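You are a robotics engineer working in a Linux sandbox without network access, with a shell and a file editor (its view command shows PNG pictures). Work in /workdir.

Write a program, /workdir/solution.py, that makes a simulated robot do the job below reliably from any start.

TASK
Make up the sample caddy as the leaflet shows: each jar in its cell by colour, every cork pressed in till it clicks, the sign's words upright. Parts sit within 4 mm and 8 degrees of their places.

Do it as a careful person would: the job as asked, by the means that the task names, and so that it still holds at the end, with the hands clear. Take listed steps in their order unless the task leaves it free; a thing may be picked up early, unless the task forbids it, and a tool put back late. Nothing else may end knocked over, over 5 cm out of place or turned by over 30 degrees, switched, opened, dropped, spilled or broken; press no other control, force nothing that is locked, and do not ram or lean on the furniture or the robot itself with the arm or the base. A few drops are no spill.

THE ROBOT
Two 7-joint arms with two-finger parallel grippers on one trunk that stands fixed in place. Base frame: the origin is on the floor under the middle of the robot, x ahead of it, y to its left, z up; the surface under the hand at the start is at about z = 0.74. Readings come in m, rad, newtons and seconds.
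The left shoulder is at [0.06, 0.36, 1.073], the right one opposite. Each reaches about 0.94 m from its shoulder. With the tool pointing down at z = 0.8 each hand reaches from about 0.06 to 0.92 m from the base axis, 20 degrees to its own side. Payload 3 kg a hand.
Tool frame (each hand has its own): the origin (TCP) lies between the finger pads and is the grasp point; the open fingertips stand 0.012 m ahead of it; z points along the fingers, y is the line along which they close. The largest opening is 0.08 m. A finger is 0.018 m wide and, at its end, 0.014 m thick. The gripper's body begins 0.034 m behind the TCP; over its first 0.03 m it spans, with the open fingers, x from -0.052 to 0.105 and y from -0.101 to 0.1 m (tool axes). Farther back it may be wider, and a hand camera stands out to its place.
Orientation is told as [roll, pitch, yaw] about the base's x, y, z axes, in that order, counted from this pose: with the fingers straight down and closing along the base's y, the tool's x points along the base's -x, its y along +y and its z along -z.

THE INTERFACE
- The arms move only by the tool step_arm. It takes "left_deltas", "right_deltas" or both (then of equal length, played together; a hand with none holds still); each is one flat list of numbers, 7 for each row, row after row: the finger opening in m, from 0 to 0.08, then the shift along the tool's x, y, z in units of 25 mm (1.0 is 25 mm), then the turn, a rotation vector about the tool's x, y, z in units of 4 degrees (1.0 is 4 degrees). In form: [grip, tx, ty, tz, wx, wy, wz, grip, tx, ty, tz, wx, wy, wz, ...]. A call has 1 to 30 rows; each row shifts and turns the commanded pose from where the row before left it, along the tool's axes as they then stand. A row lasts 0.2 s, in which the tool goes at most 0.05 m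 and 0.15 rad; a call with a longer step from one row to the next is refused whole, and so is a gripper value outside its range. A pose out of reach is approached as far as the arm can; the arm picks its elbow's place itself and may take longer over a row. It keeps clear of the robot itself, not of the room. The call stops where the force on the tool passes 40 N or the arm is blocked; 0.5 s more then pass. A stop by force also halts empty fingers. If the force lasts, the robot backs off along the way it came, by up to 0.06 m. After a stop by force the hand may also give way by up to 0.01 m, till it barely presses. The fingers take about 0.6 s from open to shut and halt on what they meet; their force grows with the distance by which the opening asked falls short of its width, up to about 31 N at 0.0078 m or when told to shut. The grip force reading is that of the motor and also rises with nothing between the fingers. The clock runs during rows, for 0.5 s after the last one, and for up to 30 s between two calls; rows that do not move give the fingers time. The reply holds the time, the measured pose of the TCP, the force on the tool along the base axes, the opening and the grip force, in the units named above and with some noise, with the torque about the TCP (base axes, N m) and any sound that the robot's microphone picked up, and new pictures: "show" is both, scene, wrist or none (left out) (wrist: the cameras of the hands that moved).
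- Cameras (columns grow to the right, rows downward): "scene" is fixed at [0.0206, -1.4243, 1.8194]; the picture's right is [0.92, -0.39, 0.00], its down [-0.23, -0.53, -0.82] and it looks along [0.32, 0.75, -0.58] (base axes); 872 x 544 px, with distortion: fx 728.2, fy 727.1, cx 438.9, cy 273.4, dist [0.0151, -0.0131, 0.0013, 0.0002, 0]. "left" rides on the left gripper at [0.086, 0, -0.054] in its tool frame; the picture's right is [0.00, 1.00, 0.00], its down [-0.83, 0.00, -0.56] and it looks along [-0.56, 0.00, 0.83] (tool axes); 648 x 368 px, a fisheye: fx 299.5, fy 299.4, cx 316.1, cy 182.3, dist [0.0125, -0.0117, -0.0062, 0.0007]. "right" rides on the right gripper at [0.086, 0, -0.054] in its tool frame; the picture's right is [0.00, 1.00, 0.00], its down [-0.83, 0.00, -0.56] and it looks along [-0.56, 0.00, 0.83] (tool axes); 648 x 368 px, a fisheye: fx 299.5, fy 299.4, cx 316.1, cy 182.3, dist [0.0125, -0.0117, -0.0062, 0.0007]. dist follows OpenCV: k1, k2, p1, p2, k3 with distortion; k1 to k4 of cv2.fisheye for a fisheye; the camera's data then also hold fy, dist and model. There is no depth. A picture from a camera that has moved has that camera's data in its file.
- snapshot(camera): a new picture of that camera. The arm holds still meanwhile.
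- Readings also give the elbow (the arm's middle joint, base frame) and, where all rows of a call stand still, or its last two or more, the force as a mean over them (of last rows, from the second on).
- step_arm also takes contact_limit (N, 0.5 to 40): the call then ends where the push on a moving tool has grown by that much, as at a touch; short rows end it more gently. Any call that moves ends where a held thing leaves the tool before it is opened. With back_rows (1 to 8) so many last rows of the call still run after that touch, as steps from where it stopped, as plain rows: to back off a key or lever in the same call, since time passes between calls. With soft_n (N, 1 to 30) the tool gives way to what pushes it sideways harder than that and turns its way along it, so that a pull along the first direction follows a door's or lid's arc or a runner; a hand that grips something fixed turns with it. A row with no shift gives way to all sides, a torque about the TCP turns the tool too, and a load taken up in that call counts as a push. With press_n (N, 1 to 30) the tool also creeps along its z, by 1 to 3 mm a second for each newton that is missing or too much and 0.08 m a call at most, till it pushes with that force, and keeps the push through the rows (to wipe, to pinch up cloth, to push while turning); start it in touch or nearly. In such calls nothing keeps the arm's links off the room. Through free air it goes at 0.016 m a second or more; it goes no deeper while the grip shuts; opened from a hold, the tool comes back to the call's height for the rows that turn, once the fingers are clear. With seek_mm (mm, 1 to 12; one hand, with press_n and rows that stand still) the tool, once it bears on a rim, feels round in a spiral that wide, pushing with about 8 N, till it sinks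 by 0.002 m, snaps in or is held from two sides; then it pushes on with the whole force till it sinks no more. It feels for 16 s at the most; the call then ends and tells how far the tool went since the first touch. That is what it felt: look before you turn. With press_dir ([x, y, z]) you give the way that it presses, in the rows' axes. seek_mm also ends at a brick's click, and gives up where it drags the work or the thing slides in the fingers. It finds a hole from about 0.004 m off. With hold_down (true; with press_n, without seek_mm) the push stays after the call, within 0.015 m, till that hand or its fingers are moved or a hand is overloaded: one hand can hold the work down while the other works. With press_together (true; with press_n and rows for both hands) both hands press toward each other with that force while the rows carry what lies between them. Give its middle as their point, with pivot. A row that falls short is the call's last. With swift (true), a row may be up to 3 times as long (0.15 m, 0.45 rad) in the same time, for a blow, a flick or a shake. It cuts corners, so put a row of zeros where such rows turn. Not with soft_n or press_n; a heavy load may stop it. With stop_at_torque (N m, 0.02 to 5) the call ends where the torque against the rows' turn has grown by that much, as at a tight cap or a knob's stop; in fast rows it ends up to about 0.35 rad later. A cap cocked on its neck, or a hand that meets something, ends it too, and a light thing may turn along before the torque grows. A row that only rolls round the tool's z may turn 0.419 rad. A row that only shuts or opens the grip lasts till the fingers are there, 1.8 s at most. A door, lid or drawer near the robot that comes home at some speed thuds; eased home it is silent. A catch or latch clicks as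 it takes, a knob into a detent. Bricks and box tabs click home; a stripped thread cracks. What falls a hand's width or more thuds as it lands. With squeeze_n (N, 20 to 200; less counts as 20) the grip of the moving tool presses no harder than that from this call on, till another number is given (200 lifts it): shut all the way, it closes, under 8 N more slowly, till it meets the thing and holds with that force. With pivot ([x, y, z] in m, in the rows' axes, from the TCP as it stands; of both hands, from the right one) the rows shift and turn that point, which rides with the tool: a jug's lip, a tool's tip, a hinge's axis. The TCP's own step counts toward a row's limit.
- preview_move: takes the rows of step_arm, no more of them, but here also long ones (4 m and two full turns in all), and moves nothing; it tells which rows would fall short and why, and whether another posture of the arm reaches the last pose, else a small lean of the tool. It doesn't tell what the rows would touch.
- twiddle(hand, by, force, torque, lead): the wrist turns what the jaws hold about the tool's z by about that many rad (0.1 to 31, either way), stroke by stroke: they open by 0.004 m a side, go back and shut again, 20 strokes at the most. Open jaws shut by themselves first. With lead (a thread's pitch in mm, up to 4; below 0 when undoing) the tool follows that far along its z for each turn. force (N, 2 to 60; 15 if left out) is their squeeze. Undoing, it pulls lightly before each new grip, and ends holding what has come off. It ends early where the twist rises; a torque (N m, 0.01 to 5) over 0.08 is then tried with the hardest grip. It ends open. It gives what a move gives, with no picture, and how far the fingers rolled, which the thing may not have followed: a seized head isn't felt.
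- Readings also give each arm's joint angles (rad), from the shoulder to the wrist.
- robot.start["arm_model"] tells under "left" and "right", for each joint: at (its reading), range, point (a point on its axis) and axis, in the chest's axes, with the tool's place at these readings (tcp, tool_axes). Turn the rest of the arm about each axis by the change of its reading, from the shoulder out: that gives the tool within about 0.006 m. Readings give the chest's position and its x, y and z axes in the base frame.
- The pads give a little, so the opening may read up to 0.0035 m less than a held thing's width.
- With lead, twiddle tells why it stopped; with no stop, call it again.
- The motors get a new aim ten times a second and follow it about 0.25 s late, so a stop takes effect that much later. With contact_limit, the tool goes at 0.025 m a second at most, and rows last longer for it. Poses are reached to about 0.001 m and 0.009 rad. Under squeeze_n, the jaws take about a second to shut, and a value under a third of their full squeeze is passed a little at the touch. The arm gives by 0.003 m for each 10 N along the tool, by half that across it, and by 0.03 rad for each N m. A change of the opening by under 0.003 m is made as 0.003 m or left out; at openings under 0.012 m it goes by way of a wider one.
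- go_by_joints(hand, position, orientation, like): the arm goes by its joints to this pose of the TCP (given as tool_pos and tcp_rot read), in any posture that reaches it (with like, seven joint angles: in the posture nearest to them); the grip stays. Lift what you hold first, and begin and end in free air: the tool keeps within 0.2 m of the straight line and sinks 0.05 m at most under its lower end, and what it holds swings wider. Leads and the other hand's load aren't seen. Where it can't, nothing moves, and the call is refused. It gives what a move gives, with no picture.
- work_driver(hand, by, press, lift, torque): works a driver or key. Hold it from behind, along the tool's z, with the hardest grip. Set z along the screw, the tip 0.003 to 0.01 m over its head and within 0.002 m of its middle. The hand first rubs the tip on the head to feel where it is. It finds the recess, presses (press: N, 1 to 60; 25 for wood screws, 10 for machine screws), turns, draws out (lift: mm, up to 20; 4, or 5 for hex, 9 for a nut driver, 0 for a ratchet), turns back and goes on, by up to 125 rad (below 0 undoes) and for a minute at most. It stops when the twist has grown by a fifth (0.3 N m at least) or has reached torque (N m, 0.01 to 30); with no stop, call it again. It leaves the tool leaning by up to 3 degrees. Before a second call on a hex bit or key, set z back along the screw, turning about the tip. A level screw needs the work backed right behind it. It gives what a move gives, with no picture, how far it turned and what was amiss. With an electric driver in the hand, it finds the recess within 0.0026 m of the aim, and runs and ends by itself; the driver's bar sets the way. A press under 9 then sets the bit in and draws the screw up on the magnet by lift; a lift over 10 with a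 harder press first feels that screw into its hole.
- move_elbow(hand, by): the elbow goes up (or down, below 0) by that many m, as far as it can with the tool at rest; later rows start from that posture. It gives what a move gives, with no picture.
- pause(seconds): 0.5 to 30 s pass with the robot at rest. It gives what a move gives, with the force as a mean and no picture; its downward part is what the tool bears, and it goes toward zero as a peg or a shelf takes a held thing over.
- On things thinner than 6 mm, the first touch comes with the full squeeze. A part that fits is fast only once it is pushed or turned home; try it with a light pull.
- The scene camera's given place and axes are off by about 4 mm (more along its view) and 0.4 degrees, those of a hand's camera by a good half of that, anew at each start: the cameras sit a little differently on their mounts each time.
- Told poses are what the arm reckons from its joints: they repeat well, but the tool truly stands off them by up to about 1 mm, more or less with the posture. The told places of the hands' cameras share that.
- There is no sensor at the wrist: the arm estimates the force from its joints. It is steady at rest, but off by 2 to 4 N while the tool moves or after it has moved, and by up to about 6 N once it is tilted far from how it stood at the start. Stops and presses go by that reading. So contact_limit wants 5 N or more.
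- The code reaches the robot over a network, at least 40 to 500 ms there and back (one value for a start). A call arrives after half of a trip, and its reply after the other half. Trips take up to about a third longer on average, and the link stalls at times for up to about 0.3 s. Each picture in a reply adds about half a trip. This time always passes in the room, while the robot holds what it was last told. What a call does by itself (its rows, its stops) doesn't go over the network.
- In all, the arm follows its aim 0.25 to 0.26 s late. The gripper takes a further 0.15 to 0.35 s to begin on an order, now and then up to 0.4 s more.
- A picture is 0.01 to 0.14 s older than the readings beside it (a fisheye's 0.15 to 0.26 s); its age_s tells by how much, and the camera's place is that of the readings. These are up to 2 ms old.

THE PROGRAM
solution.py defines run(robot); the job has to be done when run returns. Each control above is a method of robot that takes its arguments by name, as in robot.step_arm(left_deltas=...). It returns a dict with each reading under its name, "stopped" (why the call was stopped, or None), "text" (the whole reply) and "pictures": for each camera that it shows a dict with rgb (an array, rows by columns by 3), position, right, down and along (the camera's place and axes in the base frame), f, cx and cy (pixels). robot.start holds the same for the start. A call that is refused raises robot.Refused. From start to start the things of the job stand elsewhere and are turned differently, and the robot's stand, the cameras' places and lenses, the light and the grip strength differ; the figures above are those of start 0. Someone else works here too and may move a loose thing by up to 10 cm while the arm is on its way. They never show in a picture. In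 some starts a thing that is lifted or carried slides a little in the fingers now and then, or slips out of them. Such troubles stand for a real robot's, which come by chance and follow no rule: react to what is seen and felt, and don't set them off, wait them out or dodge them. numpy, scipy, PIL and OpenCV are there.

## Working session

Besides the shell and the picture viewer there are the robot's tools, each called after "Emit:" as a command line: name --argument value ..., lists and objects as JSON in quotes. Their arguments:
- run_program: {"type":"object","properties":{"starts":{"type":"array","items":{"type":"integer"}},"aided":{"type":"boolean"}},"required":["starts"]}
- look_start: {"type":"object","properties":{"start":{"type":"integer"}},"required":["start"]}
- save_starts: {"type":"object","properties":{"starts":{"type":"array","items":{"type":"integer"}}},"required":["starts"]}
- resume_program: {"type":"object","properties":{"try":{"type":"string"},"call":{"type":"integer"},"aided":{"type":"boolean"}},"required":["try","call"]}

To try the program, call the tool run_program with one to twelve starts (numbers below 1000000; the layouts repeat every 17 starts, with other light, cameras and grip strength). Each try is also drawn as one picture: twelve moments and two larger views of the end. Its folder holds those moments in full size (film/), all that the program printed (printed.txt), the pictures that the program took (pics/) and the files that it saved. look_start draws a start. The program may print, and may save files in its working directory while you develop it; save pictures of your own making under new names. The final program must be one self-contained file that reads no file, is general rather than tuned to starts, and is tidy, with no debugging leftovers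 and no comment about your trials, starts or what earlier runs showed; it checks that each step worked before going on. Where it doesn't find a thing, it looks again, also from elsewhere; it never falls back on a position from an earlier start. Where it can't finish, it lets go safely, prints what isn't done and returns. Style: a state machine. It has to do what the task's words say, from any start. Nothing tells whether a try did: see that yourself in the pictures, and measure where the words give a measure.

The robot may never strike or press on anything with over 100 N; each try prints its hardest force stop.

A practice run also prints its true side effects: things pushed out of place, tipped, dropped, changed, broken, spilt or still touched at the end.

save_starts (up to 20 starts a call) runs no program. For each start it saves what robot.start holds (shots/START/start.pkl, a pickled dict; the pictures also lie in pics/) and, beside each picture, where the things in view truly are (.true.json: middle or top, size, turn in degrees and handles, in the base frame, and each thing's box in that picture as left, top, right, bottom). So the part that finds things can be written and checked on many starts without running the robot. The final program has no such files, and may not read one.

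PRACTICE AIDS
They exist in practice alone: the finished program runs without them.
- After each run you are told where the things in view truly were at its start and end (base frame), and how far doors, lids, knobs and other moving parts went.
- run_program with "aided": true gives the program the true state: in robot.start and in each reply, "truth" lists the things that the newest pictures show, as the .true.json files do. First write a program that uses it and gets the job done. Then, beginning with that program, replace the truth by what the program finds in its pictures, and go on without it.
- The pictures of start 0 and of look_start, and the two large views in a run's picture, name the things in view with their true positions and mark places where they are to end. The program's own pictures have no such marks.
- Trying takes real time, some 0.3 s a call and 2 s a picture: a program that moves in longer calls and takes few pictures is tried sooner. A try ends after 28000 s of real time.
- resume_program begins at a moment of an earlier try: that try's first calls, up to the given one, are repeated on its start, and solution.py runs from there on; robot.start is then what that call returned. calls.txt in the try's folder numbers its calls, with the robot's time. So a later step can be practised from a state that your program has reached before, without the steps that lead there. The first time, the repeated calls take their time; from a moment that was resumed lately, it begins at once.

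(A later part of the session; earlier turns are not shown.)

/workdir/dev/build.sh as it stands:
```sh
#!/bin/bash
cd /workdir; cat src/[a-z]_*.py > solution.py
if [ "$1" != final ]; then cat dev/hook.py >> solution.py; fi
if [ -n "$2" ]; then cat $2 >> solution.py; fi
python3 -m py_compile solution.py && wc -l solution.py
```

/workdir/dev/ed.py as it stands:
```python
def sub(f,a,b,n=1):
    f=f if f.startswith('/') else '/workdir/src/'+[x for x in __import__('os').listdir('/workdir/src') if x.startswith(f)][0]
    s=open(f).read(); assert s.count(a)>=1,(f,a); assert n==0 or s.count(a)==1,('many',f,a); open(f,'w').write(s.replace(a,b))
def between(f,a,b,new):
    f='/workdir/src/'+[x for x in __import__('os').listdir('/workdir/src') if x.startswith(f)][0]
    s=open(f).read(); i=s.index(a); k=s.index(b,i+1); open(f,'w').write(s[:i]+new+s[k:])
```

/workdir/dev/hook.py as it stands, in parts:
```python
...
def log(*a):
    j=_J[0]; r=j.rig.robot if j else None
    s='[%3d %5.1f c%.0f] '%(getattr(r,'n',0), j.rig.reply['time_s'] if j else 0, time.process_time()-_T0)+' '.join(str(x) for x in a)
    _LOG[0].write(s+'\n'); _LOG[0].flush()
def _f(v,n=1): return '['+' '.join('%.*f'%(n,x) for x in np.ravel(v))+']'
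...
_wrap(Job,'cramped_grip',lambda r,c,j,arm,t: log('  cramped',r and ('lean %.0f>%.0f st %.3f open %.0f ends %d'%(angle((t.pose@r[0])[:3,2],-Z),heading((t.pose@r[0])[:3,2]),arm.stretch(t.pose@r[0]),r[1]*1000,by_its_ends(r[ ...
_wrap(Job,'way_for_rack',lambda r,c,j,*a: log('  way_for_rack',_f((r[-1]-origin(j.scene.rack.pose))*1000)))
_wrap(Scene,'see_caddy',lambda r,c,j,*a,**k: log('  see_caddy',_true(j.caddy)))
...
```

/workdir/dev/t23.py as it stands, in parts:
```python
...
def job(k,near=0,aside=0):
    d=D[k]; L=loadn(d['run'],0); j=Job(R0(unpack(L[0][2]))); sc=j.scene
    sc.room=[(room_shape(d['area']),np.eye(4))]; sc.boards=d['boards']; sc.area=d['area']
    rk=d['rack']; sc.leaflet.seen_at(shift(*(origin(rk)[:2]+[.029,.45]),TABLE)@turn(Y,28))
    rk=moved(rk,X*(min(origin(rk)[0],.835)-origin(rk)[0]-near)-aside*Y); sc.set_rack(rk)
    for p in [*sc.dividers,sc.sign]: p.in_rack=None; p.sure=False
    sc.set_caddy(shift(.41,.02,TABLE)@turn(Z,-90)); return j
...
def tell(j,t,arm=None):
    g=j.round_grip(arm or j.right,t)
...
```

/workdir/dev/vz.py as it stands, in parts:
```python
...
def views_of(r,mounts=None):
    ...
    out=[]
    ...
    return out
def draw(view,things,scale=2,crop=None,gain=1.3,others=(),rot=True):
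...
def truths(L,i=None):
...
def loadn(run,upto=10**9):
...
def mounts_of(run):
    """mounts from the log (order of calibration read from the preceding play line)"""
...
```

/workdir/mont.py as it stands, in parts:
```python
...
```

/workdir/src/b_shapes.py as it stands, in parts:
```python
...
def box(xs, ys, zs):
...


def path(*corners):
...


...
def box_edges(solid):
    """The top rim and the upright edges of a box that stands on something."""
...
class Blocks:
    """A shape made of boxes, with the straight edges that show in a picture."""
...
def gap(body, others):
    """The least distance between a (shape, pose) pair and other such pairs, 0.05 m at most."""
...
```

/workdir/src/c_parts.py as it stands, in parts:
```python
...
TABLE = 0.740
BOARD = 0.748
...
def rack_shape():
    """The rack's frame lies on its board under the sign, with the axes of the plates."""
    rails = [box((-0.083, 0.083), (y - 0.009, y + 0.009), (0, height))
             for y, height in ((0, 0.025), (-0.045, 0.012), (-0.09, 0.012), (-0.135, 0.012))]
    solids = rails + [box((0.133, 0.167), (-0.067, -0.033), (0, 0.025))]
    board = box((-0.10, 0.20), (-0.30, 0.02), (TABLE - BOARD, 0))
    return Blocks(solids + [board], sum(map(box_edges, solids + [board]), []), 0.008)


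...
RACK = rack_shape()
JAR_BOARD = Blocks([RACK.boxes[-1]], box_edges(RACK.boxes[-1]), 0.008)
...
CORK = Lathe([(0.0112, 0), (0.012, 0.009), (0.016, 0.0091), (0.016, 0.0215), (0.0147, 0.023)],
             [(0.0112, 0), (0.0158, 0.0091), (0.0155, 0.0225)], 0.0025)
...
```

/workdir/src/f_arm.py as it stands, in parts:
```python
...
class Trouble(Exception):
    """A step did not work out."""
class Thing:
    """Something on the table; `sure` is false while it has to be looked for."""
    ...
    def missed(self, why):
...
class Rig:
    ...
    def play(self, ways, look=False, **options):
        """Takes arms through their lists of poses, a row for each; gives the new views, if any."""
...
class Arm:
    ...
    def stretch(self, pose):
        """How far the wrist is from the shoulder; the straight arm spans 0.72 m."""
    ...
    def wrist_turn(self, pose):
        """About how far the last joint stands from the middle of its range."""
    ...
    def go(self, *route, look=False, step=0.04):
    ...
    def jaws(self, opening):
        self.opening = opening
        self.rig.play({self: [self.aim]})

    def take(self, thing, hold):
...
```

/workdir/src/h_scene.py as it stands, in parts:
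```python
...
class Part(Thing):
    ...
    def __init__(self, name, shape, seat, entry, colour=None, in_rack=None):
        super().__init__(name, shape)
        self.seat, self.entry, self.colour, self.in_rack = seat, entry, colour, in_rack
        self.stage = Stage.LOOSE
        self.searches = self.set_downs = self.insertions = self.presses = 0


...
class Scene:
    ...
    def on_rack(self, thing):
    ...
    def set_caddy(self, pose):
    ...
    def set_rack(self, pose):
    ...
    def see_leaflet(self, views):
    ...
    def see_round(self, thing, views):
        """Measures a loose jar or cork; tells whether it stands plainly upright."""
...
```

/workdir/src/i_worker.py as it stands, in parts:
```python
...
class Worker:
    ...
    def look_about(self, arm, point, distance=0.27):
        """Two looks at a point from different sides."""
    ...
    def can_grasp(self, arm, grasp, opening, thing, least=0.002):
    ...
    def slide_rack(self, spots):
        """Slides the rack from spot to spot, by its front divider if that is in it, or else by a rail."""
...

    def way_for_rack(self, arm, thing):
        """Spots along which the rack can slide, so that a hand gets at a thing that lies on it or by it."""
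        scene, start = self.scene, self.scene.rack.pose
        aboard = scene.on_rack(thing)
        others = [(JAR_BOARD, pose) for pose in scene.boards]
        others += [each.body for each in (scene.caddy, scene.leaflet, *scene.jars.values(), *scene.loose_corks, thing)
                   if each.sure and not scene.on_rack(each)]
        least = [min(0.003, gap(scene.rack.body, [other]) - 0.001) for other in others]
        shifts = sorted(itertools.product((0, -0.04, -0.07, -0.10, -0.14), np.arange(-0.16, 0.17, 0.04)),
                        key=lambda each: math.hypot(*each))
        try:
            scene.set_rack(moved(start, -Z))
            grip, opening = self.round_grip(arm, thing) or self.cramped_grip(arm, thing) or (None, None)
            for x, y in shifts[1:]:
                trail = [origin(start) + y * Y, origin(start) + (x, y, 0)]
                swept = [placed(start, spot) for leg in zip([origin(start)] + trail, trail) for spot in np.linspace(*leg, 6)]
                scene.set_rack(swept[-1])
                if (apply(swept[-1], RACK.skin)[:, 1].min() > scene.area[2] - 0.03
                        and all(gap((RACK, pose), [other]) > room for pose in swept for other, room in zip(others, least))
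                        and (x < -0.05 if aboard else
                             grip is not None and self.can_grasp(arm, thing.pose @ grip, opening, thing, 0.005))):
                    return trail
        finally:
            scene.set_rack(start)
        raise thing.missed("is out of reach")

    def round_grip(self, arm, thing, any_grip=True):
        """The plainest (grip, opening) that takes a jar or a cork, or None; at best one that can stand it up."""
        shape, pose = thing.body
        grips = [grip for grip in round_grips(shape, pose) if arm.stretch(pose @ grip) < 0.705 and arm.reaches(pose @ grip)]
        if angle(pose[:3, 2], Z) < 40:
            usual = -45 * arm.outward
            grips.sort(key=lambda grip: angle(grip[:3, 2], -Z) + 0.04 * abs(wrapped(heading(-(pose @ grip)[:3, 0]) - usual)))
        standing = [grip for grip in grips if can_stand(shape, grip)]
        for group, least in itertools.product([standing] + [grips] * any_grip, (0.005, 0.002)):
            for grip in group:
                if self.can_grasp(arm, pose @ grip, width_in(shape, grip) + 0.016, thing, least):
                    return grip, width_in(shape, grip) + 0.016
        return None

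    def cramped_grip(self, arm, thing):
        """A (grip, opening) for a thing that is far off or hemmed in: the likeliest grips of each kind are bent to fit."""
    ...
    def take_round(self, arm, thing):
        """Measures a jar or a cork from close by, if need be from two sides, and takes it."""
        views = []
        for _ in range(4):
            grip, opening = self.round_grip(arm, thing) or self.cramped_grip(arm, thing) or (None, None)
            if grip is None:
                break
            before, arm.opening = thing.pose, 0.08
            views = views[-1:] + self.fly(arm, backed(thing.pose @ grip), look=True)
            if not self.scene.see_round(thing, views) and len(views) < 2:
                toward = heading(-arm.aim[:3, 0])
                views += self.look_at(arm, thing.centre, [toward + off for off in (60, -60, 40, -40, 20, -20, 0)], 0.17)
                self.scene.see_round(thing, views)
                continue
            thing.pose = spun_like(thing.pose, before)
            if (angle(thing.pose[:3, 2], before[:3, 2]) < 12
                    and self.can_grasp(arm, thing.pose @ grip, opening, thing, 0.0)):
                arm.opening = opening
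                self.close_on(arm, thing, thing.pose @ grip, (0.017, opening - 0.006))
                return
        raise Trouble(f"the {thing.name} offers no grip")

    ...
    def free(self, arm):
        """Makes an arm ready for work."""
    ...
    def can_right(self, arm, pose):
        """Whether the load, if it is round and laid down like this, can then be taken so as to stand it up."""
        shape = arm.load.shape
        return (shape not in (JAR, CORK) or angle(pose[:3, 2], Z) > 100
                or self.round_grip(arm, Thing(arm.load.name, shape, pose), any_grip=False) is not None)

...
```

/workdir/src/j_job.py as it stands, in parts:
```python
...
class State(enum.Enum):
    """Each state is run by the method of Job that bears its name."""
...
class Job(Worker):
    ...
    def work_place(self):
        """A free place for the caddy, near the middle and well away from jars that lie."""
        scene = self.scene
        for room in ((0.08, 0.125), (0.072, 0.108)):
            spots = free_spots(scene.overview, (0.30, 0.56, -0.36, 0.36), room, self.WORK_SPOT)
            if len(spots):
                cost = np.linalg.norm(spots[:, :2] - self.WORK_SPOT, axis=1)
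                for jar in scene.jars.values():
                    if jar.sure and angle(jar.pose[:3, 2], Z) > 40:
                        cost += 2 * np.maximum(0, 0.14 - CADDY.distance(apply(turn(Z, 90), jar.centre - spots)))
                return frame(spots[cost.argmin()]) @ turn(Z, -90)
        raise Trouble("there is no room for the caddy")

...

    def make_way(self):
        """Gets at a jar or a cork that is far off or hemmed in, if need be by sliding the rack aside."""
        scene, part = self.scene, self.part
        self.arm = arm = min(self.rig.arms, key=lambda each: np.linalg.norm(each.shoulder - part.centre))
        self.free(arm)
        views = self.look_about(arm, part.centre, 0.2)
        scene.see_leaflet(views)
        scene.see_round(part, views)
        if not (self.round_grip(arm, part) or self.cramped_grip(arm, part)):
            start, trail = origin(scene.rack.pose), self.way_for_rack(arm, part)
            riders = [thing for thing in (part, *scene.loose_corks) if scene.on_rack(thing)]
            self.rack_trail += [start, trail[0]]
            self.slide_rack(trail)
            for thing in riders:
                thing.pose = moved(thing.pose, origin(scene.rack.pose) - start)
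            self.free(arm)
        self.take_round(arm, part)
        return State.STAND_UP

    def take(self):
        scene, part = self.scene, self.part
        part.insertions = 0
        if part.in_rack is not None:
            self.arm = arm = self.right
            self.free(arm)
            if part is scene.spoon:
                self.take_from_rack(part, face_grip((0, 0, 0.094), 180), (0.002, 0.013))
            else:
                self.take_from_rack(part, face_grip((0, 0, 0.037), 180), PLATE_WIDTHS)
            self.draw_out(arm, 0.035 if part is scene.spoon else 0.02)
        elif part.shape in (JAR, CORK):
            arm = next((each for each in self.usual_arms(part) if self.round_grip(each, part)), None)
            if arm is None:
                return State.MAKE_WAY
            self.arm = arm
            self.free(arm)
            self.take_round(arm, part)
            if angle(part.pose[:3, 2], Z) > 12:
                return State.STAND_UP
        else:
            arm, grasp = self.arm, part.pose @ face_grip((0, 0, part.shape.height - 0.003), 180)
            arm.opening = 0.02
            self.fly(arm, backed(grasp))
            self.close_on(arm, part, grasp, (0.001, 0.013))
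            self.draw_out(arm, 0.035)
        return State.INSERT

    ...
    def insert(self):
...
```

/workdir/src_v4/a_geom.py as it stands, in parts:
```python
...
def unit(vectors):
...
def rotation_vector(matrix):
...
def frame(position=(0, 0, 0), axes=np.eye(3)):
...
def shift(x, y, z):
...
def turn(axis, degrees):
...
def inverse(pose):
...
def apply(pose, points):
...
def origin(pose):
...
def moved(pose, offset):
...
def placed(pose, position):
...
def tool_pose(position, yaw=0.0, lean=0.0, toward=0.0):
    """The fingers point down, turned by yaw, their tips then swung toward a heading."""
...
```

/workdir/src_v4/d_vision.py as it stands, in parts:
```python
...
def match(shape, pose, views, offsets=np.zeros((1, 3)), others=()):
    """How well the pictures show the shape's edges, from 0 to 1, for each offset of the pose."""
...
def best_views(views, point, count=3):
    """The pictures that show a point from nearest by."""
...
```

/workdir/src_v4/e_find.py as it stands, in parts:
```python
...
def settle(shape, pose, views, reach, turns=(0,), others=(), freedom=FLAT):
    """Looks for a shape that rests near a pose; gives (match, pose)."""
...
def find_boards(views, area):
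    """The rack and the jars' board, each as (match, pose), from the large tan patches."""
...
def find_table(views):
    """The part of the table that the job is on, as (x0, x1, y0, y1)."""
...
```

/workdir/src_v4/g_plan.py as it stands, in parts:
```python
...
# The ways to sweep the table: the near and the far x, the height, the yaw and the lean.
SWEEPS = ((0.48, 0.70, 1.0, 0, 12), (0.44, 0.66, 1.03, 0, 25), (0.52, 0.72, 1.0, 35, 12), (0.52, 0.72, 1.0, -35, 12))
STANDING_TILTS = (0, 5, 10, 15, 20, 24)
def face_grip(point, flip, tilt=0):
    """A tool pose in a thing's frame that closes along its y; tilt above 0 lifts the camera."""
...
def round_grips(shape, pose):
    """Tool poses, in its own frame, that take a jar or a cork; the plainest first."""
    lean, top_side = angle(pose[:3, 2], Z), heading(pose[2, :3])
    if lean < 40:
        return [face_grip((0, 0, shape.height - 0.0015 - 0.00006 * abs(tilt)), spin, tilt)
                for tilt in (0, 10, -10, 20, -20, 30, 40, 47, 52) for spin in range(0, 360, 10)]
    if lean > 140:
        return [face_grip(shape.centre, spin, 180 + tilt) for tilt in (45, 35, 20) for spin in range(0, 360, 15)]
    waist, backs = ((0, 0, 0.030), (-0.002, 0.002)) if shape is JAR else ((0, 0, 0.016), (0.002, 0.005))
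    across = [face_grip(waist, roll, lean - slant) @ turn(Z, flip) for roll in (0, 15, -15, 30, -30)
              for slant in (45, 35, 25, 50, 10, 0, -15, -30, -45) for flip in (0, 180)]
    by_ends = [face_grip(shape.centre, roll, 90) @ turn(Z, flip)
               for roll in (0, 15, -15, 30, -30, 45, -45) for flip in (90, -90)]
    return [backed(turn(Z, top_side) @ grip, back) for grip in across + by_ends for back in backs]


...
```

```bash
cd /workdir && cat > dev/t54.py <<'EOF'
exec(open('/workdir/dev/vz.py').read())
for run in ('015_start64','015_start51','015_start65'):
    L=loadn(run,45); M=mounts_of(run)
    T=truths(L); sg=[t for t in T if 'sign' in t['name']][0]
    P=shift(*sg['centre'][:2],BOARD)@turn(Z,-90); print(run,sg['centre'],sg['yaw'])
    V=[v for l in L[1:5] for v in views_of(l[2],M)]
    for name,line,d in (('back',((-.1,.02,0),(.2,.02,0)),Y),('front',((-.1,-.3,0),(.2,-.3,0)),Y),('left',((-.1,-.3,0),(-.1,.02,0)),X),('right',((.2,-.3,0),(.2,.02,0)),X)):
        S=Blocks([box((-.09,.19),(-.29,.01),(-.008,-.001))],[line],.004)
        offs=np.arange(-12,13)*.001; out=[]
        for v in best_views(V,apply(P,np.mean(line,0)),3):
            sc=match(S,P,[v],np.outer(offs,P[:3,:3]@d)); out.append('%+.0f(%.2f)'%(offs[sc.argmax()]*1000,sc.max()))
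        print('  ',name,out)
EOF
python3 dev/t54.py
```

```text
015_start64 [0.836, -0.122, 0.805] -90.0
   back ['+7(0.62)', '+9(0.62)', '+7(0.72)']
   front ['-7(0.87)', '-8(0.87)', '-5(0.87)']
   left ['+1(0.87)', '+0(0.88)', '+1(0.87)']
   right ['+2(0.81)', '-1(0.72)', '+3(0.76)']
015_start51 [0.836, -0.272, 0.805] -90.0
   back ['+8(0.65)', '+6(0.65)', '+5(0.48)']
   front ['-7(0.87)', '-7(0.87)', '-8(0.84)']
   left ['+0(0.87)', '-1(0.74)', '-3(0.85)']
   right ['-1(0.88)', '-2(0.87)', '+0(0.82)']
015_start65 [0.836, -0.122, 0.805] -90.0
   back ['+8(0.64)', '+9(0.73)', '+8(0.70)']
   front ['-5(0.87)', '-7(0.87)', '-6(0.87)']
   left ['-1(0.87)', '+1(0.87)', '-2(0.86)']
   right ['-2(0.87)', '-2(0.80)', '-2(0.86)']
```

```bash
cd /workdir && cat > dev/t55.py <<'EOF'
exec(open('/workdir/dev/vz.py').read())
D=[]
for run in ('015_start64','015_start51','015_start65','015_start60','015_start56'):
    L=loadn(run,4); M=mounts_of(run); V=[v for l in L[1:5] for v in views_of(l[2],M)]
    sg=[t for t in truths(L) if 'sign' in t['name']][0]; (s,R),(s2,B)=find_boards(V,find_table(V)); D.append((V,R,B,sg))
for f,b in ((-.3,.02),(-.305,.025),(-.307,.027),(-.304,.027),(-.31,.03)):
    board=box((-.1,.2),(f,b),(-.008,0)); solids=list(RACK.boxes[:-1])
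    RK=Blocks(solids+[board],sum(map(box_edges,solids+[board]),[]),.008); JB=Blocks([board],box_edges(board),.008); out=[]
    for V,R,B,sg in D:
        s,P=settle(RK,R,best_views(V,apply(R,RK.centre)),.006); s2,_=settle(JB,B,best_views(V,apply(B,RK.centre)),.012)
        out.append('%.2f %.2f %+.1f'%(s,s2,(origin(P)[0]-sg['centre'][0])*1000))
    print(f,b,out)
EOF
python3 dev/t55.py
```

```text
-0.3 0.02 ['0.72 0.66 -1.8', '0.71 0.74 -1.4', '0.69 0.75 +0.0', '0.75 0.74 -1.3', '0.66 0.54 -1.1']
-0.305 0.025 ['0.76 0.79 -1.5', '0.76 0.87 -1.3', '0.75 0.88 -0.0', '0.79 0.86 +0.5', '0.69 0.68 -1.0']
-0.307 0.027 ['0.75 0.79 -1.5', '0.75 0.85 -1.2', '0.74 0.87 +0.2', '0.78 0.85 +0.6', '0.68 0.67 -0.9']
-0.304 0.027 ['0.76 0.80 -1.9', '0.75 0.86 -1.4', '0.75 0.88 -0.2', '0.79 0.86 -0.1', '0.68 0.68 -1.0']
-0.31 0.03 ['0.75 0.77 -1.7', '0.74 0.83 -1.3', '0.73 0.86 +0.0', '0.74 0.78 +0.1', '0.66 0.54 -1.1']
```

```bash
cd /workdir && cat > /tmp/e3.py <<'EOF'
import sys; sys.path.insert(0,'/workdir/dev')
from ed import *
sub('c_','(-0.30, 0.02), (TABLE - BOARD, 0)','(-0.305, 0.025), (TABLE - BOARD, 0)')
sub('g_','SWEEPS = ((0.48, 0.70,','SWEEPS = ((0.455, 0.70,')
sub('g_','''        return [face_grip((0, 0, shape.height - 0.0015 - 0.00006 * abs(tilt)), spin, tilt)
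''','''        top = shape.height - 0.0015 * (shape is CORK)
        return [face_grip((0, 0, top - 0.00006 * abs(tilt)), spin, tilt)
''')
sub('f_','''        self.opening = opening
        self.rig.play({self: [self.aim]})
''','''        """Opens or shuts the fingers; a jolt halts them, so after one they are told again."""
        self.opening = opening
        self.rig.play({self: [self.aim]})
        if self.rig.reply["stopped"]:
            self.rig.play({self: [self.aim]})
''')
sub('j_','''                cost = np.linalg.norm(spots[:, :2] - self.WORK_SPOT, axis=1)
''','''                cost = np.linalg.norm(spots[:, :2] - self.WORK_SPOT, axis=1)
                for arm in self.rig.arms:
                    cost += 3 * np.maximum(0, 0.39 - np.linalg.norm((spots - arm.shoulder)[:, :2], axis=1))
''')
sub('j_','"""A free place for the caddy, near the middle and well away from jars that lie."""','"""A free place for the caddy near the middle, not close under a shoulder and well away from jars that lie."""')
between('i_','    def way_for_rack(','    def round_grip(','''    def way_for_rack(self, arm, thing):
        """Spots along which the rack can slide, so that a hand gets at a thing that lies on it or by it; or None."""
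        scene, start = self.scene, self.scene.rack.pose
        aboard = scene.on_rack(thing)
        others = [(JAR_BOARD, pose) for pose in scene.boards]
        others += [each.body for each in (scene.caddy, scene.leaflet, *scene.jars.values(), *scene.loose_corks, thing)
                   if each.sure and not scene.on_rack(each)]
        least = [min(0.003, gap(scene.rack.body, [other]) - 0.001) for other in others]
        shifts = [(x, y) for x in (0, -0.04, -0.055, -0.07, -0.10, -0.14) for y in np.arange(-4, 5) * 0.04]
        shifts.sort(key=lambda each: math.hypot(each[0] + 0.08 * aboard, each[1]))
        try:
            scene.set_rack(moved(start, -Z))
            grip, opening = (None, None) if aboard else self.any_grip(arm, thing)
            for x, y in (each for each in shifts if (each[0] if aboard else any(each) and grip is not None)):
                trail = [origin(start) + y * Y, origin(start) + (x, y, 0)]
                swept = [placed(start, spot) for leg in zip([origin(start)] + trail, trail) for spot in np.linspace(*leg, 6)]
                scene.set_rack(swept[-1])
                if (apply(swept[-1], RACK.skin)[:, 1].min() > scene.area[2] - 0.03
                        and all(gap((RACK, pose), [other]) > room for pose in swept for other, room in zip(others, least))
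                        and (aboard or self.can_grasp(arm, thing.pose @ grip, opening, thing, 0.005))):
                    return trail
        finally:
            scene.set_rack(start)
        return None

    def any_grip(self, arm, thing):
        return self.round_grip(arm, thing) or self.cramped_grip(arm, thing) or (None, None)

''')
sub('i_','grip, opening = self.round_grip(arm, thing) or self.cramped_grip(arm, thing) or (None, None)','grip, opening = self.any_grip(arm, thing)')
sub('i_','def round_grip(self, arm, thing, any_grip=True):','def round_grip(self, arm, thing, must_stand=False):')
sub('i_','[standing] + [grips] * any_grip','[standing] + [grips] * (not must_stand)')
sub('i_','any_grip=False) is not None','must_stand=True) is not None')
sub('i_','raise Trouble(f"the {thing.name} offers no grip")','raise thing.missed("offers no grip")')
between('j_','    def make_way(','    def take(','''    def make_way(self):
        """Gets at a jar or a cork that is far off or hemmed in, if need be by sliding the rack aside."""
        scene, part = self.scene, self.part
        self.arm = arm = min(self.rig.arms, key=lambda each: np.linalg.norm(each.shoulder - part.centre))
        self.free(arm)
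        views = self.look_about(arm, part.centre, 0.2)
        scene.see_leaflet(views)
        scene.see_round(part, views)
        part.hard_grips += 1
        in_the_way = not self.round_grip(arm, part) and (
            scene.on_rack(part) or part.hard_grips > 1 or not self.cramped_grip(arm, part))
        if in_the_way and (trail := self.way_for_rack(arm, part)):
            start = origin(scene.rack.pose)
            riders = [thing for thing in (part, *scene.loose_corks) if scene.on_rack(thing)]
            self.rack_trail += [start, trail[0]]
            self.slide_rack(trail)
            for thing in riders:
                thing.pose = moved(thing.pose, origin(scene.rack.pose) - start)
            self.free(arm)
        self.take_round(arm, part)
        return State.STAND_UP

''')
sub('h_','self.searches = self.set_downs = self.insertions = self.presses = 0','self.searches = self.hard_grips = self.set_downs = self.insertions = self.presses = 0')
sub('/workdir/dev/hook.py',"log('  way_for_rack',_f(","log('  way_for_rack',r and _f(")
EOF
python3 /tmp/e3.py
cat > dev/t56.py <<'EOF'
exec(open("/workdir/dev/t23.py").read().split("\nif __name__")[0])
for cx,cy in ((.408,-.18),(.39,.02)):
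    j=job(13); sc=j.scene; sc.set_caddy(shift(cx,cy,TABLE)@turn(Z,-90)); t=Thing('cork',CORK,shift(.8277,-.285,BOARD)); t0=time.time()
    tr=j.way_for_rack(j.right,t); d=tr[-1]-origin(sc.rack.pose); print(origin(sc.rack.pose),d,time.time()-t0)
    sc.set_rack(moved(sc.rack.pose,d)); t.pose=moved(t.pose,d); print(tell(j,t))
EOF
python3 dev/t56.py
```

```text
[ 0.8337 -0.1249  0.748 ] [-0.04  0.    0.  ] 0.04331851005554199
     --     
[ 0.8337 -0.1249  0.748 ] [-0.07  0.    0.  ] 0.011771202087402344
L20s0.687a16
```

```bash
cd /workdir && sed -i 's/-0.04, -0.055, -0.07/-0.04, -0.05, -0.07/' src/i_worker.py && for f in runs/01[345]_start*/log.txt; do grep -m2 -B5 -A2 "slipped out" $f | sed "s|^|${f:5:11} |" | cut -c1-190; done | grep -v "start60\|settle\|round\|see_" | head -70
```

```text
014_start44 [130 296.4 c11]   play l 1   [580.4 274.0 835.7] err [0.5 -0.3 -0.8] [-0.20 -0.20 -0.32] w 59.2 F [0.3, 0.2, 0.1] j3 -0.4 
014_start44 [131 298.3 c11]   play l 4  {'contact_limit': 9} [580.7 273.8 805.2] err [0.8 -0.5 -1.3] [-0.20 -0.20 -0.32] w 59.2 F [-0.6, 0.2, 0.6] j3 -0.4 
014_start44 [132 300.1 c11]   play l 1   [581.2 273.5 807.4] err [1.3 -0.8 0.9] [-0.53 0.20 -0.26] w 30.8 F [-2.2, 0.3, 4.5] j3 -0.4 
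014_start44 [132 300.1 c11] == insert green jar
014_start44 [133 302.0 c11] TROUBLE the green jar has slipped out of the fingers
014_start44 [133 302.0 c11] == recover green jar
014_start44 [134 304.8 c11]   play l 6  {'contact_limit': 25} [512.3 190.0 919.3] err [-0.3 0.1 -0.3] [-0.08 0.08 -0.00] w 0.0 F [-0.1, 0.0, -0.5] j3 -0.4 
014_start45 [ 86 213.0 c9]   play r 1   [741.6 -222.6 815.0] err [0.4 0.5 -0.0] [0.11 -0.00 0.08] w 32.0 F [-2.1, 0.7, -0.5] j3 0.1 
014_start45 [ 87 215.0 c9]   play r 4  {'contact_limit': 9} [741.7 -222.5 785.3] err [0.5 0.6 0.3] [0.11 -0.00 0.08] w 32.0 F [-1.8, 0.4, -1.2] j3 0.1 
014_start45 [ 88 216.3 c9]   play r 1   [741.9 -222.7 785.2] err [0.7 0.4 0.2] [0.11 0.00 0.19] w 2.3 F [-0.6, 0.9, -1.1] j3 0.1 
014_start45 [ 89 217.9 c9]   play r 3  {'contact_limit': 15} [741.7 -222.6 804.4] err [0.5 0.5 -0.6] [0.11 -0.00 0.08] w 2.3 F [-1.3, -0.6, -2.8] j3 0.1  | vs truth [-1.3 0.0 0.2] tilt 0 yaw
014_start45 [ 89 217.9 c9] == insert second short divider
014_start45 [ 90 219.5 c9] TROUBLE the second short divider has slipped out of the fingers
014_start45 [ 90 219.5 c9] == recover second short divider
014_start45 [ 91 222.4 c9]   play r 6  {'contact_limit': 25} [667.2 -173.1 890.5] err [-0.3 -0.1 0.5] [0.09 0.09 0.23] w 0.0 F [-0.2, 2.0, -1.7] j3 0.1 
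014_start45 --
014_start45 [240 589.9 c18]   play l 1   [610.9 277.9 836.5] err [0.1 0.7 0.0] [-0.00 -0.16 -0.08] w 59.0 F [1.3, -0.4, -0.5] j3 0.2 
014_start45 [241 591.9 c18]   play l 4  {'contact_limit': 9} [611.0 277.8 806.5] err [0.2 0.6 0.0] [-0.00 -0.16 -0.20] w 59.0 F [-0.4, -0.5, 0.9] j3 0.1 
014_start45 [242 593.2 c18]   play l 1   [611.1 278.2 807.0] err [0.3 1.0 0.5] [-0.08 -0.24 -0.08] w 31.7 F [0.7, 0.2, 1.4] j3 0.1 
014_start45 [242 593.2 c18] == insert orange jar
014_start45 [243 594.8 c18] TROUBLE the orange jar has slipped out of the fingers
014_start45 [243 594.8 c18] == recover orange jar
014_start45 [244 597.7 c18]   play l 6  {'contact_limit': 25} [589.2 256.6 953.8] err [-0.3 0.0 -0.0] [-0.04 0.04 -0.00] w 0.0 F [1.3, -1.6, -2.0] j3 0.2 
014_start46 [238 569.8 c26]   play r 2   [782.3 -439.4 791.4] err [0.5 0.1 -0.1] [0.03 -0.11 0.41] w 47.9 F [-1.4, 0.4, -2.0] j3 0.1 
014_start46 [239 571.7 c26]   play r 4  {'contact_limit': 9} [782.5 -439.2 761.5] err [0.7 0.3 0.0] [0.03 -0.11 0.41] w 47.9 F [-1.1, 0.4, -1.1] j3 0.1 
014_start46 [240 573.6 c26]   play r 1   [782.4 -439.3 761.4] err [0.6 0.2 -0.1] [0.03 -0.11 0.41] w 30.2 F [-1.1, 0.3, -1.3] j3 0.1 
014_start46 [240 573.6 c26] == insert cork of the yellow jar
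014_start46 [241 576.9 c26] TROUBLE the cork of the yellow jar has slipped out of the fingers
014_start46 [241 576.9 c26] == recover cork of the yellow jar
014_start46 [242 579.8 c26]   play r 6  {'contact_limit': 25} [593.4 -192.9 916.5] err [-0.7 -0.5 0.2] [-0.00 0.00 -0.11] w 0.0 F [-1.9, 1.5, -3.5] j3 0.3 
015_start51 [341 753.0 c77] == take spoon
015_start51 [342 757.9 c77]   play r 17 L  [741.4 -539.4 966.5] err [0.0 0.7 0.3] [-0.23 -0.00 0.23] w 32.2 F [0.3, 0.2, 1.8] j3 -0.1 
015_start51 [343 761.8 c78]   play r 15 L  [746.3 -539.9 902.8] err [-0.0 0.8 0.8] [-0.40 -0.01 0.14] w 32.2 F [0.3, -0.5, 1.3] j3 0.2 
015_start51 [344 763.1 c78] TROUBLE the sign has slipped out of the fingers
015_start51 [344 763.1 c78] == recover spoon
015_start51 [345 763.7 c78]   play r 6  {'contact_limit': 25} [746.4 -540.2 877.5] err [0.0 0.0 0.0] [0.00 0.00 0.00] w 32.2 F [0.0, 0.6, 2.1] j3 0.2 
015_start57 [372 819.6 c26]   play l 1   [449.1 269.1 828.6] err [0.3 -0.4 0.1] [-0.01 0.16 -0.11] w 58.0 F [0.9, -0.3, -0.8] j3 0.0 
015_start57 [373 821.4 c26]   play l 4  {'contact_limit': 9} [449.4 268.6 798.4] err [0.6 -0.9 -0.1] [-0.01 0.16 -0.11] w 58.0 F [0.8, 0.5, -0.4] j3 0.0 
015_start57 [374 823.1 c26]   play l 1   [449.3 268.9 799.9] err [0.5 -0.6 1.4] [-0.09 0.07 -0.11] w 30.2 F [-1.1, 0.3, 4.1] j3 0.0 
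015_start57 [374 823.1 c26] == insert green jar
015_start57 [375 824.6 c26] TROUBLE the green jar has slipped out of the fingers
015_start57 [375 824.6 c26] == recover green jar
015_start57 [376 827.2 c26]   play l 6  {'contact_limit': 25} [441.3 217.4 916.4] err [-0.5 0.4 0.1] [-0.12 -0.05 -0.11] w 0.0 F [0.4, 0.4, -0.9] j3 0.1 
```

```bash
cd /workdir
cat > /tmp/x1.py <<'EOF'
def run(robot):
    _LOG[0]=open('log.txt','w'); j=Job(Rec(robot)); _J[0]=j
    a=j.right
    for yaw,lean,p in ((180,25,(0.40,-0.15,1.0)),(150,35,(0.36,-0.2,0.95))):
        try: a.go(tool_pose(p,yaw*-1+0.0,lean,180),look=True)
        except Trouble as t: log(t)
    a.go(tool_pose((0.40,-0.2,0.95),0))
    for y in (0.1,-0.05,-0.2):
      for head in (0,40,80):
        for pitch in (0,25,45):
          for roll in (90,-90):
            d=np.array([math.cos(math.radians(head))*math.cos(math.radians(pitch)),math.sin(math.radians(head))*math.cos(math.radians(pitch)),-math.sin(math.radians(pitch))])
            xx=np.sign(roll)*unit(np.cross(Z,d)); P=frame((0.25,y,0.7415),np.c_[xx,np.cross(d,xx),d])
            st=inverse(a.aim)@P
            r=robot.preview_move(right_deltas=[0.03,*map(float,origin(st)/.025),*map(float,np.degrees(rotation_vector(st[:3,:3]))/4)])
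            log(y,head,pitch,roll,'st %.2f wr %.0f'%(a.stretch(P),a.wrist_turn(P)),r['text'].replace('\n',' | ')[:330])
EOF
bash dev/build.sh dev /tmp/x1.py
```

```text
2212 solution.py
```

Emit:
run_program --starts '[13]' --aided true

```text
start 13: the program ran to its end; ended at 24 s after 57 calls; force stops 0; side effects: none; picture: runs/017_start13/film.png
truly, at the start (base frame, m): sample caddy middle [0.707, 0.112, 0.762], turned 49.0 degrees; long divider middle [0.791, -0.122, 0.768], turned -90.0 degrees; short divider middle [0.746, -0.122, 0.768], turned -90.0 degrees; short divider middle [0.701, -0.122, 0.768], turned -90.0 degrees; sample jar middle [0.532, 0.363, 0.778], turned -5.0 degrees; sample jar middle [0.751, 0.498, 0.778], turned -90.0 degrees; sample jar middle [0.554, 0.54, 0.778], turned 77.0 degrees; sample jar middle [0.762, 0.286, 0.778], turned -55.0 degrees; sample jar middle [0.688, 0.344, 0.778], turned -94.0 degrees; sample jar middle [0.749, 0.42, 0.778], turned 52.0 degrees; sample spoon middle [0.786, -0.272, 0.802], turned -90.0 degrees; header sign middle [0.836, -0.122, 0.805], turned -90.0 degrees; cork stopper middle [0.621, -0.246, 0.759], turned -17.0 degrees; cork stopper middle [0.623, -0.317, 0.759], turned -49.0 degrees; cork stopper middle [0.489, -0.026, 0.751], turned 119.0 degrees; cork stopper middle [0.488, 0.188, 0.751], turned -175.0 degrees
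truly, at the end (base frame, m): sample caddy middle [0.707, 0.112, 0.762], turned 49.0 degrees; long divider middle [0.791, -0.122, 0.768], turned -90.0 degrees; short divider middle [0.746, -0.122, 0.768], turned -90.0 degrees; short divider middle [0.701, -0.122, 0.768], turned -90.0 degrees; sample jar middle [0.532, 0.363, 0.778], turned -5.0 degrees; sample jar middle [0.751, 0.498, 0.778], turned -90.0 degrees; sample jar middle [0.554, 0.54, 0.778], turned 77.0 degrees; sample jar middle [0.762, 0.286, 0.778], turned -55.0 degrees; sample jar middle [0.688, 0.344, 0.778], turned -94.0 degrees; sample jar middle [0.749, 0.42, 0.778], turned 52.0 degrees; sample spoon middle [0.786, -0.272, 0.802], turned -90.0 degrees; header sign middle [0.836, -0.122, 0.805], turned -90.0 degrees; cork stopper middle [0.621, -0.246, 0.759], turned -17.0 degrees; cork stopper middle [0.623, -0.317, 0.759], turned -49.0 degrees; cork stopper middle [0.489, -0.026, 0.751], turned 119.0 degrees; cork stopper middle [0.488, 0.188, 0.751], turned -175.0 degrees
```

```bash
cd /workdir && cut -c15-260 runs/017_start13/log.txt | head -24; ls runs/017_start13/pics runs/017_start13/film; python3 -c "
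import sys; sys.path.insert(0,'dev')
import cv2,glob,numpy as np
f=sorted(glob.glob('runs/017_start13/pics/*right.png'))[-2:]
cv2.imwrite('v/a.png',np.vstack([cv2.rotate(np.clip(cv2.imread(x)*1.4,0,255).astype(np.uint8),cv2.ROTATE_180) for x in f]))"
```

```text
   play r 26 L  [399.8 -150.4 1000.7] err [-0.2 -0.4 0.7] [0.00 -0.31 0.09] w 80.1 F [0.5, 1.6, 1.5] j3 0.0 
   play r 5 L  [360.3 -200.7 950.2] err [0.3 -0.7 0.2] [0.05 -0.23 0.20] w 80.1 F [0.5, 1.4, 2.5] j3 -0.0 
   play r 30   [400.1 -199.9 949.9] err [0.1 0.1 -0.1] [-0.00 -0.29 -0.11] w 80.1 F [-0.9, 2.4, -0.5] j3 0.4 
 0.1 0 0 90 st 0.48 wr 99 right hand would fall short: row 1 (row 1: the arm would meet the robot's body; short by 0.113 m and 0.611 rad; no clear posture reaches the last pose from here)
 0.1 0 0 -90 st 0.48 wr -81 right hand would fall short: row 1 (row 1: the arm would meet the robot's body; short by 0.105 m and 0.559 rad; no clear posture reaches the last pose from here)
 0.1 0 25 90 st 0.43 wr 109 right hand would fall short: row 1 (row 1: the arm would meet the robot's body; short by 0.076 m and 0.349 rad; no clear posture reaches the last pose from here)
 0.1 0 25 -90 st 0.43 wr -71 right hand would fall short: row 1 (row 1: the arm would meet the robot's body; short by 0.077 m and 0.349 rad; no clear posture reaches the last pose from here)
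 0.1 0 45 90 st 0.42 wr 123 right hand would fall short: row 1 (row 1: the arm would meet the robot's body; short by 0.064 m and 0.279 rad; no clear posture reaches the last pose from here; it does with the tool turned by [0.0, 0.524, 0.0] rad ab
 0.1 0 45 -90 st 0.42 wr -57 right hand would fall short: row 1 (row 1: the arm would meet the robot's body; short by 0.055 m and 0.227 rad; no clear posture reaches the last pose from here; it does with the tool turned by [0.0, 0.524, 0.0] rad a
 0.1 40 0 90 st 0.39 wr 80 right hand would fall short: row 1 (row 1: joint 5 at its end (1 is at the shoulder); short by 0.174 m and 0.785 rad; no clear posture reaches the last pose from here)
 0.1 40 0 -90 st 0.39 wr -100 right hand would fall short: row 1 (row 1: the arm would meet the robot's body; short by 0.113 m and 0.716 rad; no clear posture reaches the last pose from here; it does with the tool turned by [-0.244, 0.279, 0.367]
 0.1 40 25 90 st 0.37 wr 109 right hand would fall short: row 1 (row 1: the arm would meet the robot's body; short by 0.053 m and 0.192 rad; no clear posture reaches the last pose from here)
 0.1 40 25 -90 st 0.37 wr -71 right hand would fall short: row 1 (row 1: the arm would meet the robot's body; short by 0.08 m and 0.489 rad; no clear posture reaches the last pose from here; it does with the tool turned by [-0.122, 0.384, 0.332] 
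 0.1 40 45 90 st 0.37 wr 154 right hand would fall short: row 1 (row 1: the arm would meet the robot's body; short by 0.043 m and 0.122 rad; no clear posture reaches the last pose from here; it does with the tool turned by [-0.332, 0.401, 0.0] ra
 0.1 40 45 -90 st 0.37 wr -26 right hand would fall short: row 1 (row 1: the arm would meet the robot's body; short by 0.049 m and 0.279 rad; no clear posture reaches the last pose from here; it does with the tool turned by [-0.332, 0.401, 0.0] r
 0.1 80 0 90 st 0.38 wr 27 right hand would fall short: row 1 (row 1: the arm would meet the robot's body; short by 0.022 m and 0.087 rad; no clear posture reaches the last pose from here; it does with the tool turned by [-0.524, 0.087, 0.0] rad 
 0.1 80 0 -90 st 0.38 wr -153 right hand would fall short: row 1 (row 1: joint 1, 5 at its end (1 is at the shoulder); short by 0.161 m and 1.239 rad; another posture of the arm reaches the last pose)
 0.1 80 25 90 st 0.38 wr -3 every row is in reach
 0.1 80 25 -90 st 0.38 wr 177 right hand would fall short: row 1 (row 1: joint 1, 5 at its end (1 is at the shoulder); short by 0.131 m and 0.995 rad; another posture of the arm reaches the last pose)
 0.1 80 45 90 st 0.38 wr -91 every row is in reach
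 0.1 80 45 -90 st 0.38 wr 89 every row is in reach
 -0.05 0 0 90 st 0.37 wr 88 right hand would fall short: row 1 (row 1: the arm would meet the robot's body; short by 0.079 m and 0.559 rad; no clear posture reaches the last pose from here)
 -0.05 0 0 -90 st 0.37 wr -92 right hand would fall short: row 1 (row 1: the arm would meet the robot's body; short by 0.079 m and 0.559 rad; no clear posture reaches the last pose from here)
 -0.05 0 25 90 st 0.31 wr 100 right hand would fall short: row 1 (row 1: the arm would meet the robot's body; short by 0.057 m and 0.349 rad; no clear posture reaches the last pose from here)
runs/017_start13/film:
00_0s.png
01_0s.png
02_7s.png
03_7s.png
04_7s.png
05_16s.png
06_16s.png
07_21s.png
08_21s.png
09_21s.png
10_24s.png
11_24s.png

runs/017_start13/pics:
000_left.json
000_left.png
000_right.json
000_right.png
000_scene.json
000_scene.png
001_right.json
001_right.png
003_right.json
003_right.png
```

View /workdir/v/a.png

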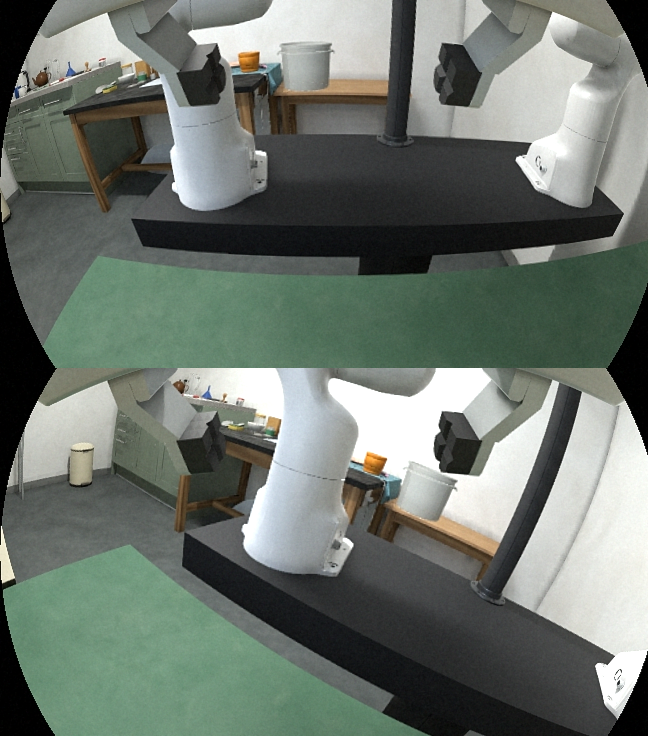

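```bash
cd /workdir && cat > dev/t57.py <<'EOF'
exec(open('/workdir/dev/vz.py').read())
ims=[]
for run,a,b,nm in (('014_start45',90,100,'short'),('015_start51',358,364,'sign')):
    L=loadn(run,b); n=0
    for i in range(a,b+1):
        r=L[i][2]
        if r.get('pictures'):
            print(run,i,[(t['centre'],t['tilt'],t['yaw'],t['size']) for t in r['truth'] if nm in t['name']])
            if n<2: ims.append(draw(views_of(r)[0],[],1)); n+=1
cv2.imwrite('/workdir/v/a.png',np.vstack([np.hstack(ims[:2]),np.hstack(ims[2:4])]))
EOF
python3 dev/t57.py
```

```text
014_start45 90 [([0.715, -0.205, 0.758], 62, -90.0, [0.102, 0.003, 0.04]), ([0.403, 0.062, 0.774], 0, -180.0, [0.102, 0.003, 0.04])]
014_start45 92 [([0.715, -0.205, 0.758], 62, -90.0, [0.102, 0.003, 0.04]), ([0.403, 0.062, 0.774], 0, -180.0, [0.102, 0.003, 0.04])]
014_start45 93 [([0.715, -0.205, 0.758], 62, -90.0, [0.102, 0.003, 0.04]), ([0.403, 0.062, 0.774], 0, -180.0, [0.102, 0.003, 0.04])]
014_start45 94 [([0.715, -0.205, 0.758], 62, -90.0, [0.102, 0.003, 0.04]), ([0.403, 0.062, 0.774], 0, -180.0, [0.102, 0.003, 0.04])]
014_start45 95 [([0.715, -0.205, 0.758], 62, -90.0, [0.102, 0.003, 0.04]), ([0.403, 0.062, 0.774], 0, -180.0, [0.102, 0.003, 0.04])]
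014_start45 96 [([0.715, -0.205, 0.758], 62, -90.0, [0.102, 0.003, 0.04]), ([0.403, 0.062, 0.774], 0, -180.0, [0.102, 0.003, 0.04])]
014_start45 97 [([0.715, -0.205, 0.758], 62, -90.0, [0.102, 0.003, 0.04]), ([0.403, 0.062, 0.774], 0, -180.0, [0.102, 0.003, 0.04])]
014_start45 98 [([0.715, -0.205, 0.758], 62, -90.0, [0.102, 0.003, 0.04]), ([0.403, 0.062, 0.774], 0, -180.0, [0.102, 0.003, 0.04])]
014_start45 99 [([0.715, -0.205, 0.758], 62, -90.0, [0.102, 0.003, 0.04]), ([0.403, 0.062, 0.774], 0, -180.0, [0.102, 0.003, 0.04])]
014_start45 100 [([0.715, -0.205, 0.758], 62, -90.0, [0.102, 0.003, 0.04]), ([0.403, 0.062, 0.774], 0, -180.0, [0.102, 0.003, 0.04])]
015_start51 359 [([0.39, 0.386, 0.741], 90, -60.0, [0.13, 0.003, 0.115])]
015_start51 361 [([0.39, 0.386, 0.741], 90, -60.0, [0.13, 0.003, 0.115])]
015_start51 362 [([0.39, 0.386, 0.741], 90, -60.0, [0.13, 0.003, 0.115])]
015_start51 364 [([0.39, 0.386, 0.741], 90, -60.0, [0.13, 0.003, 0.115])]
```

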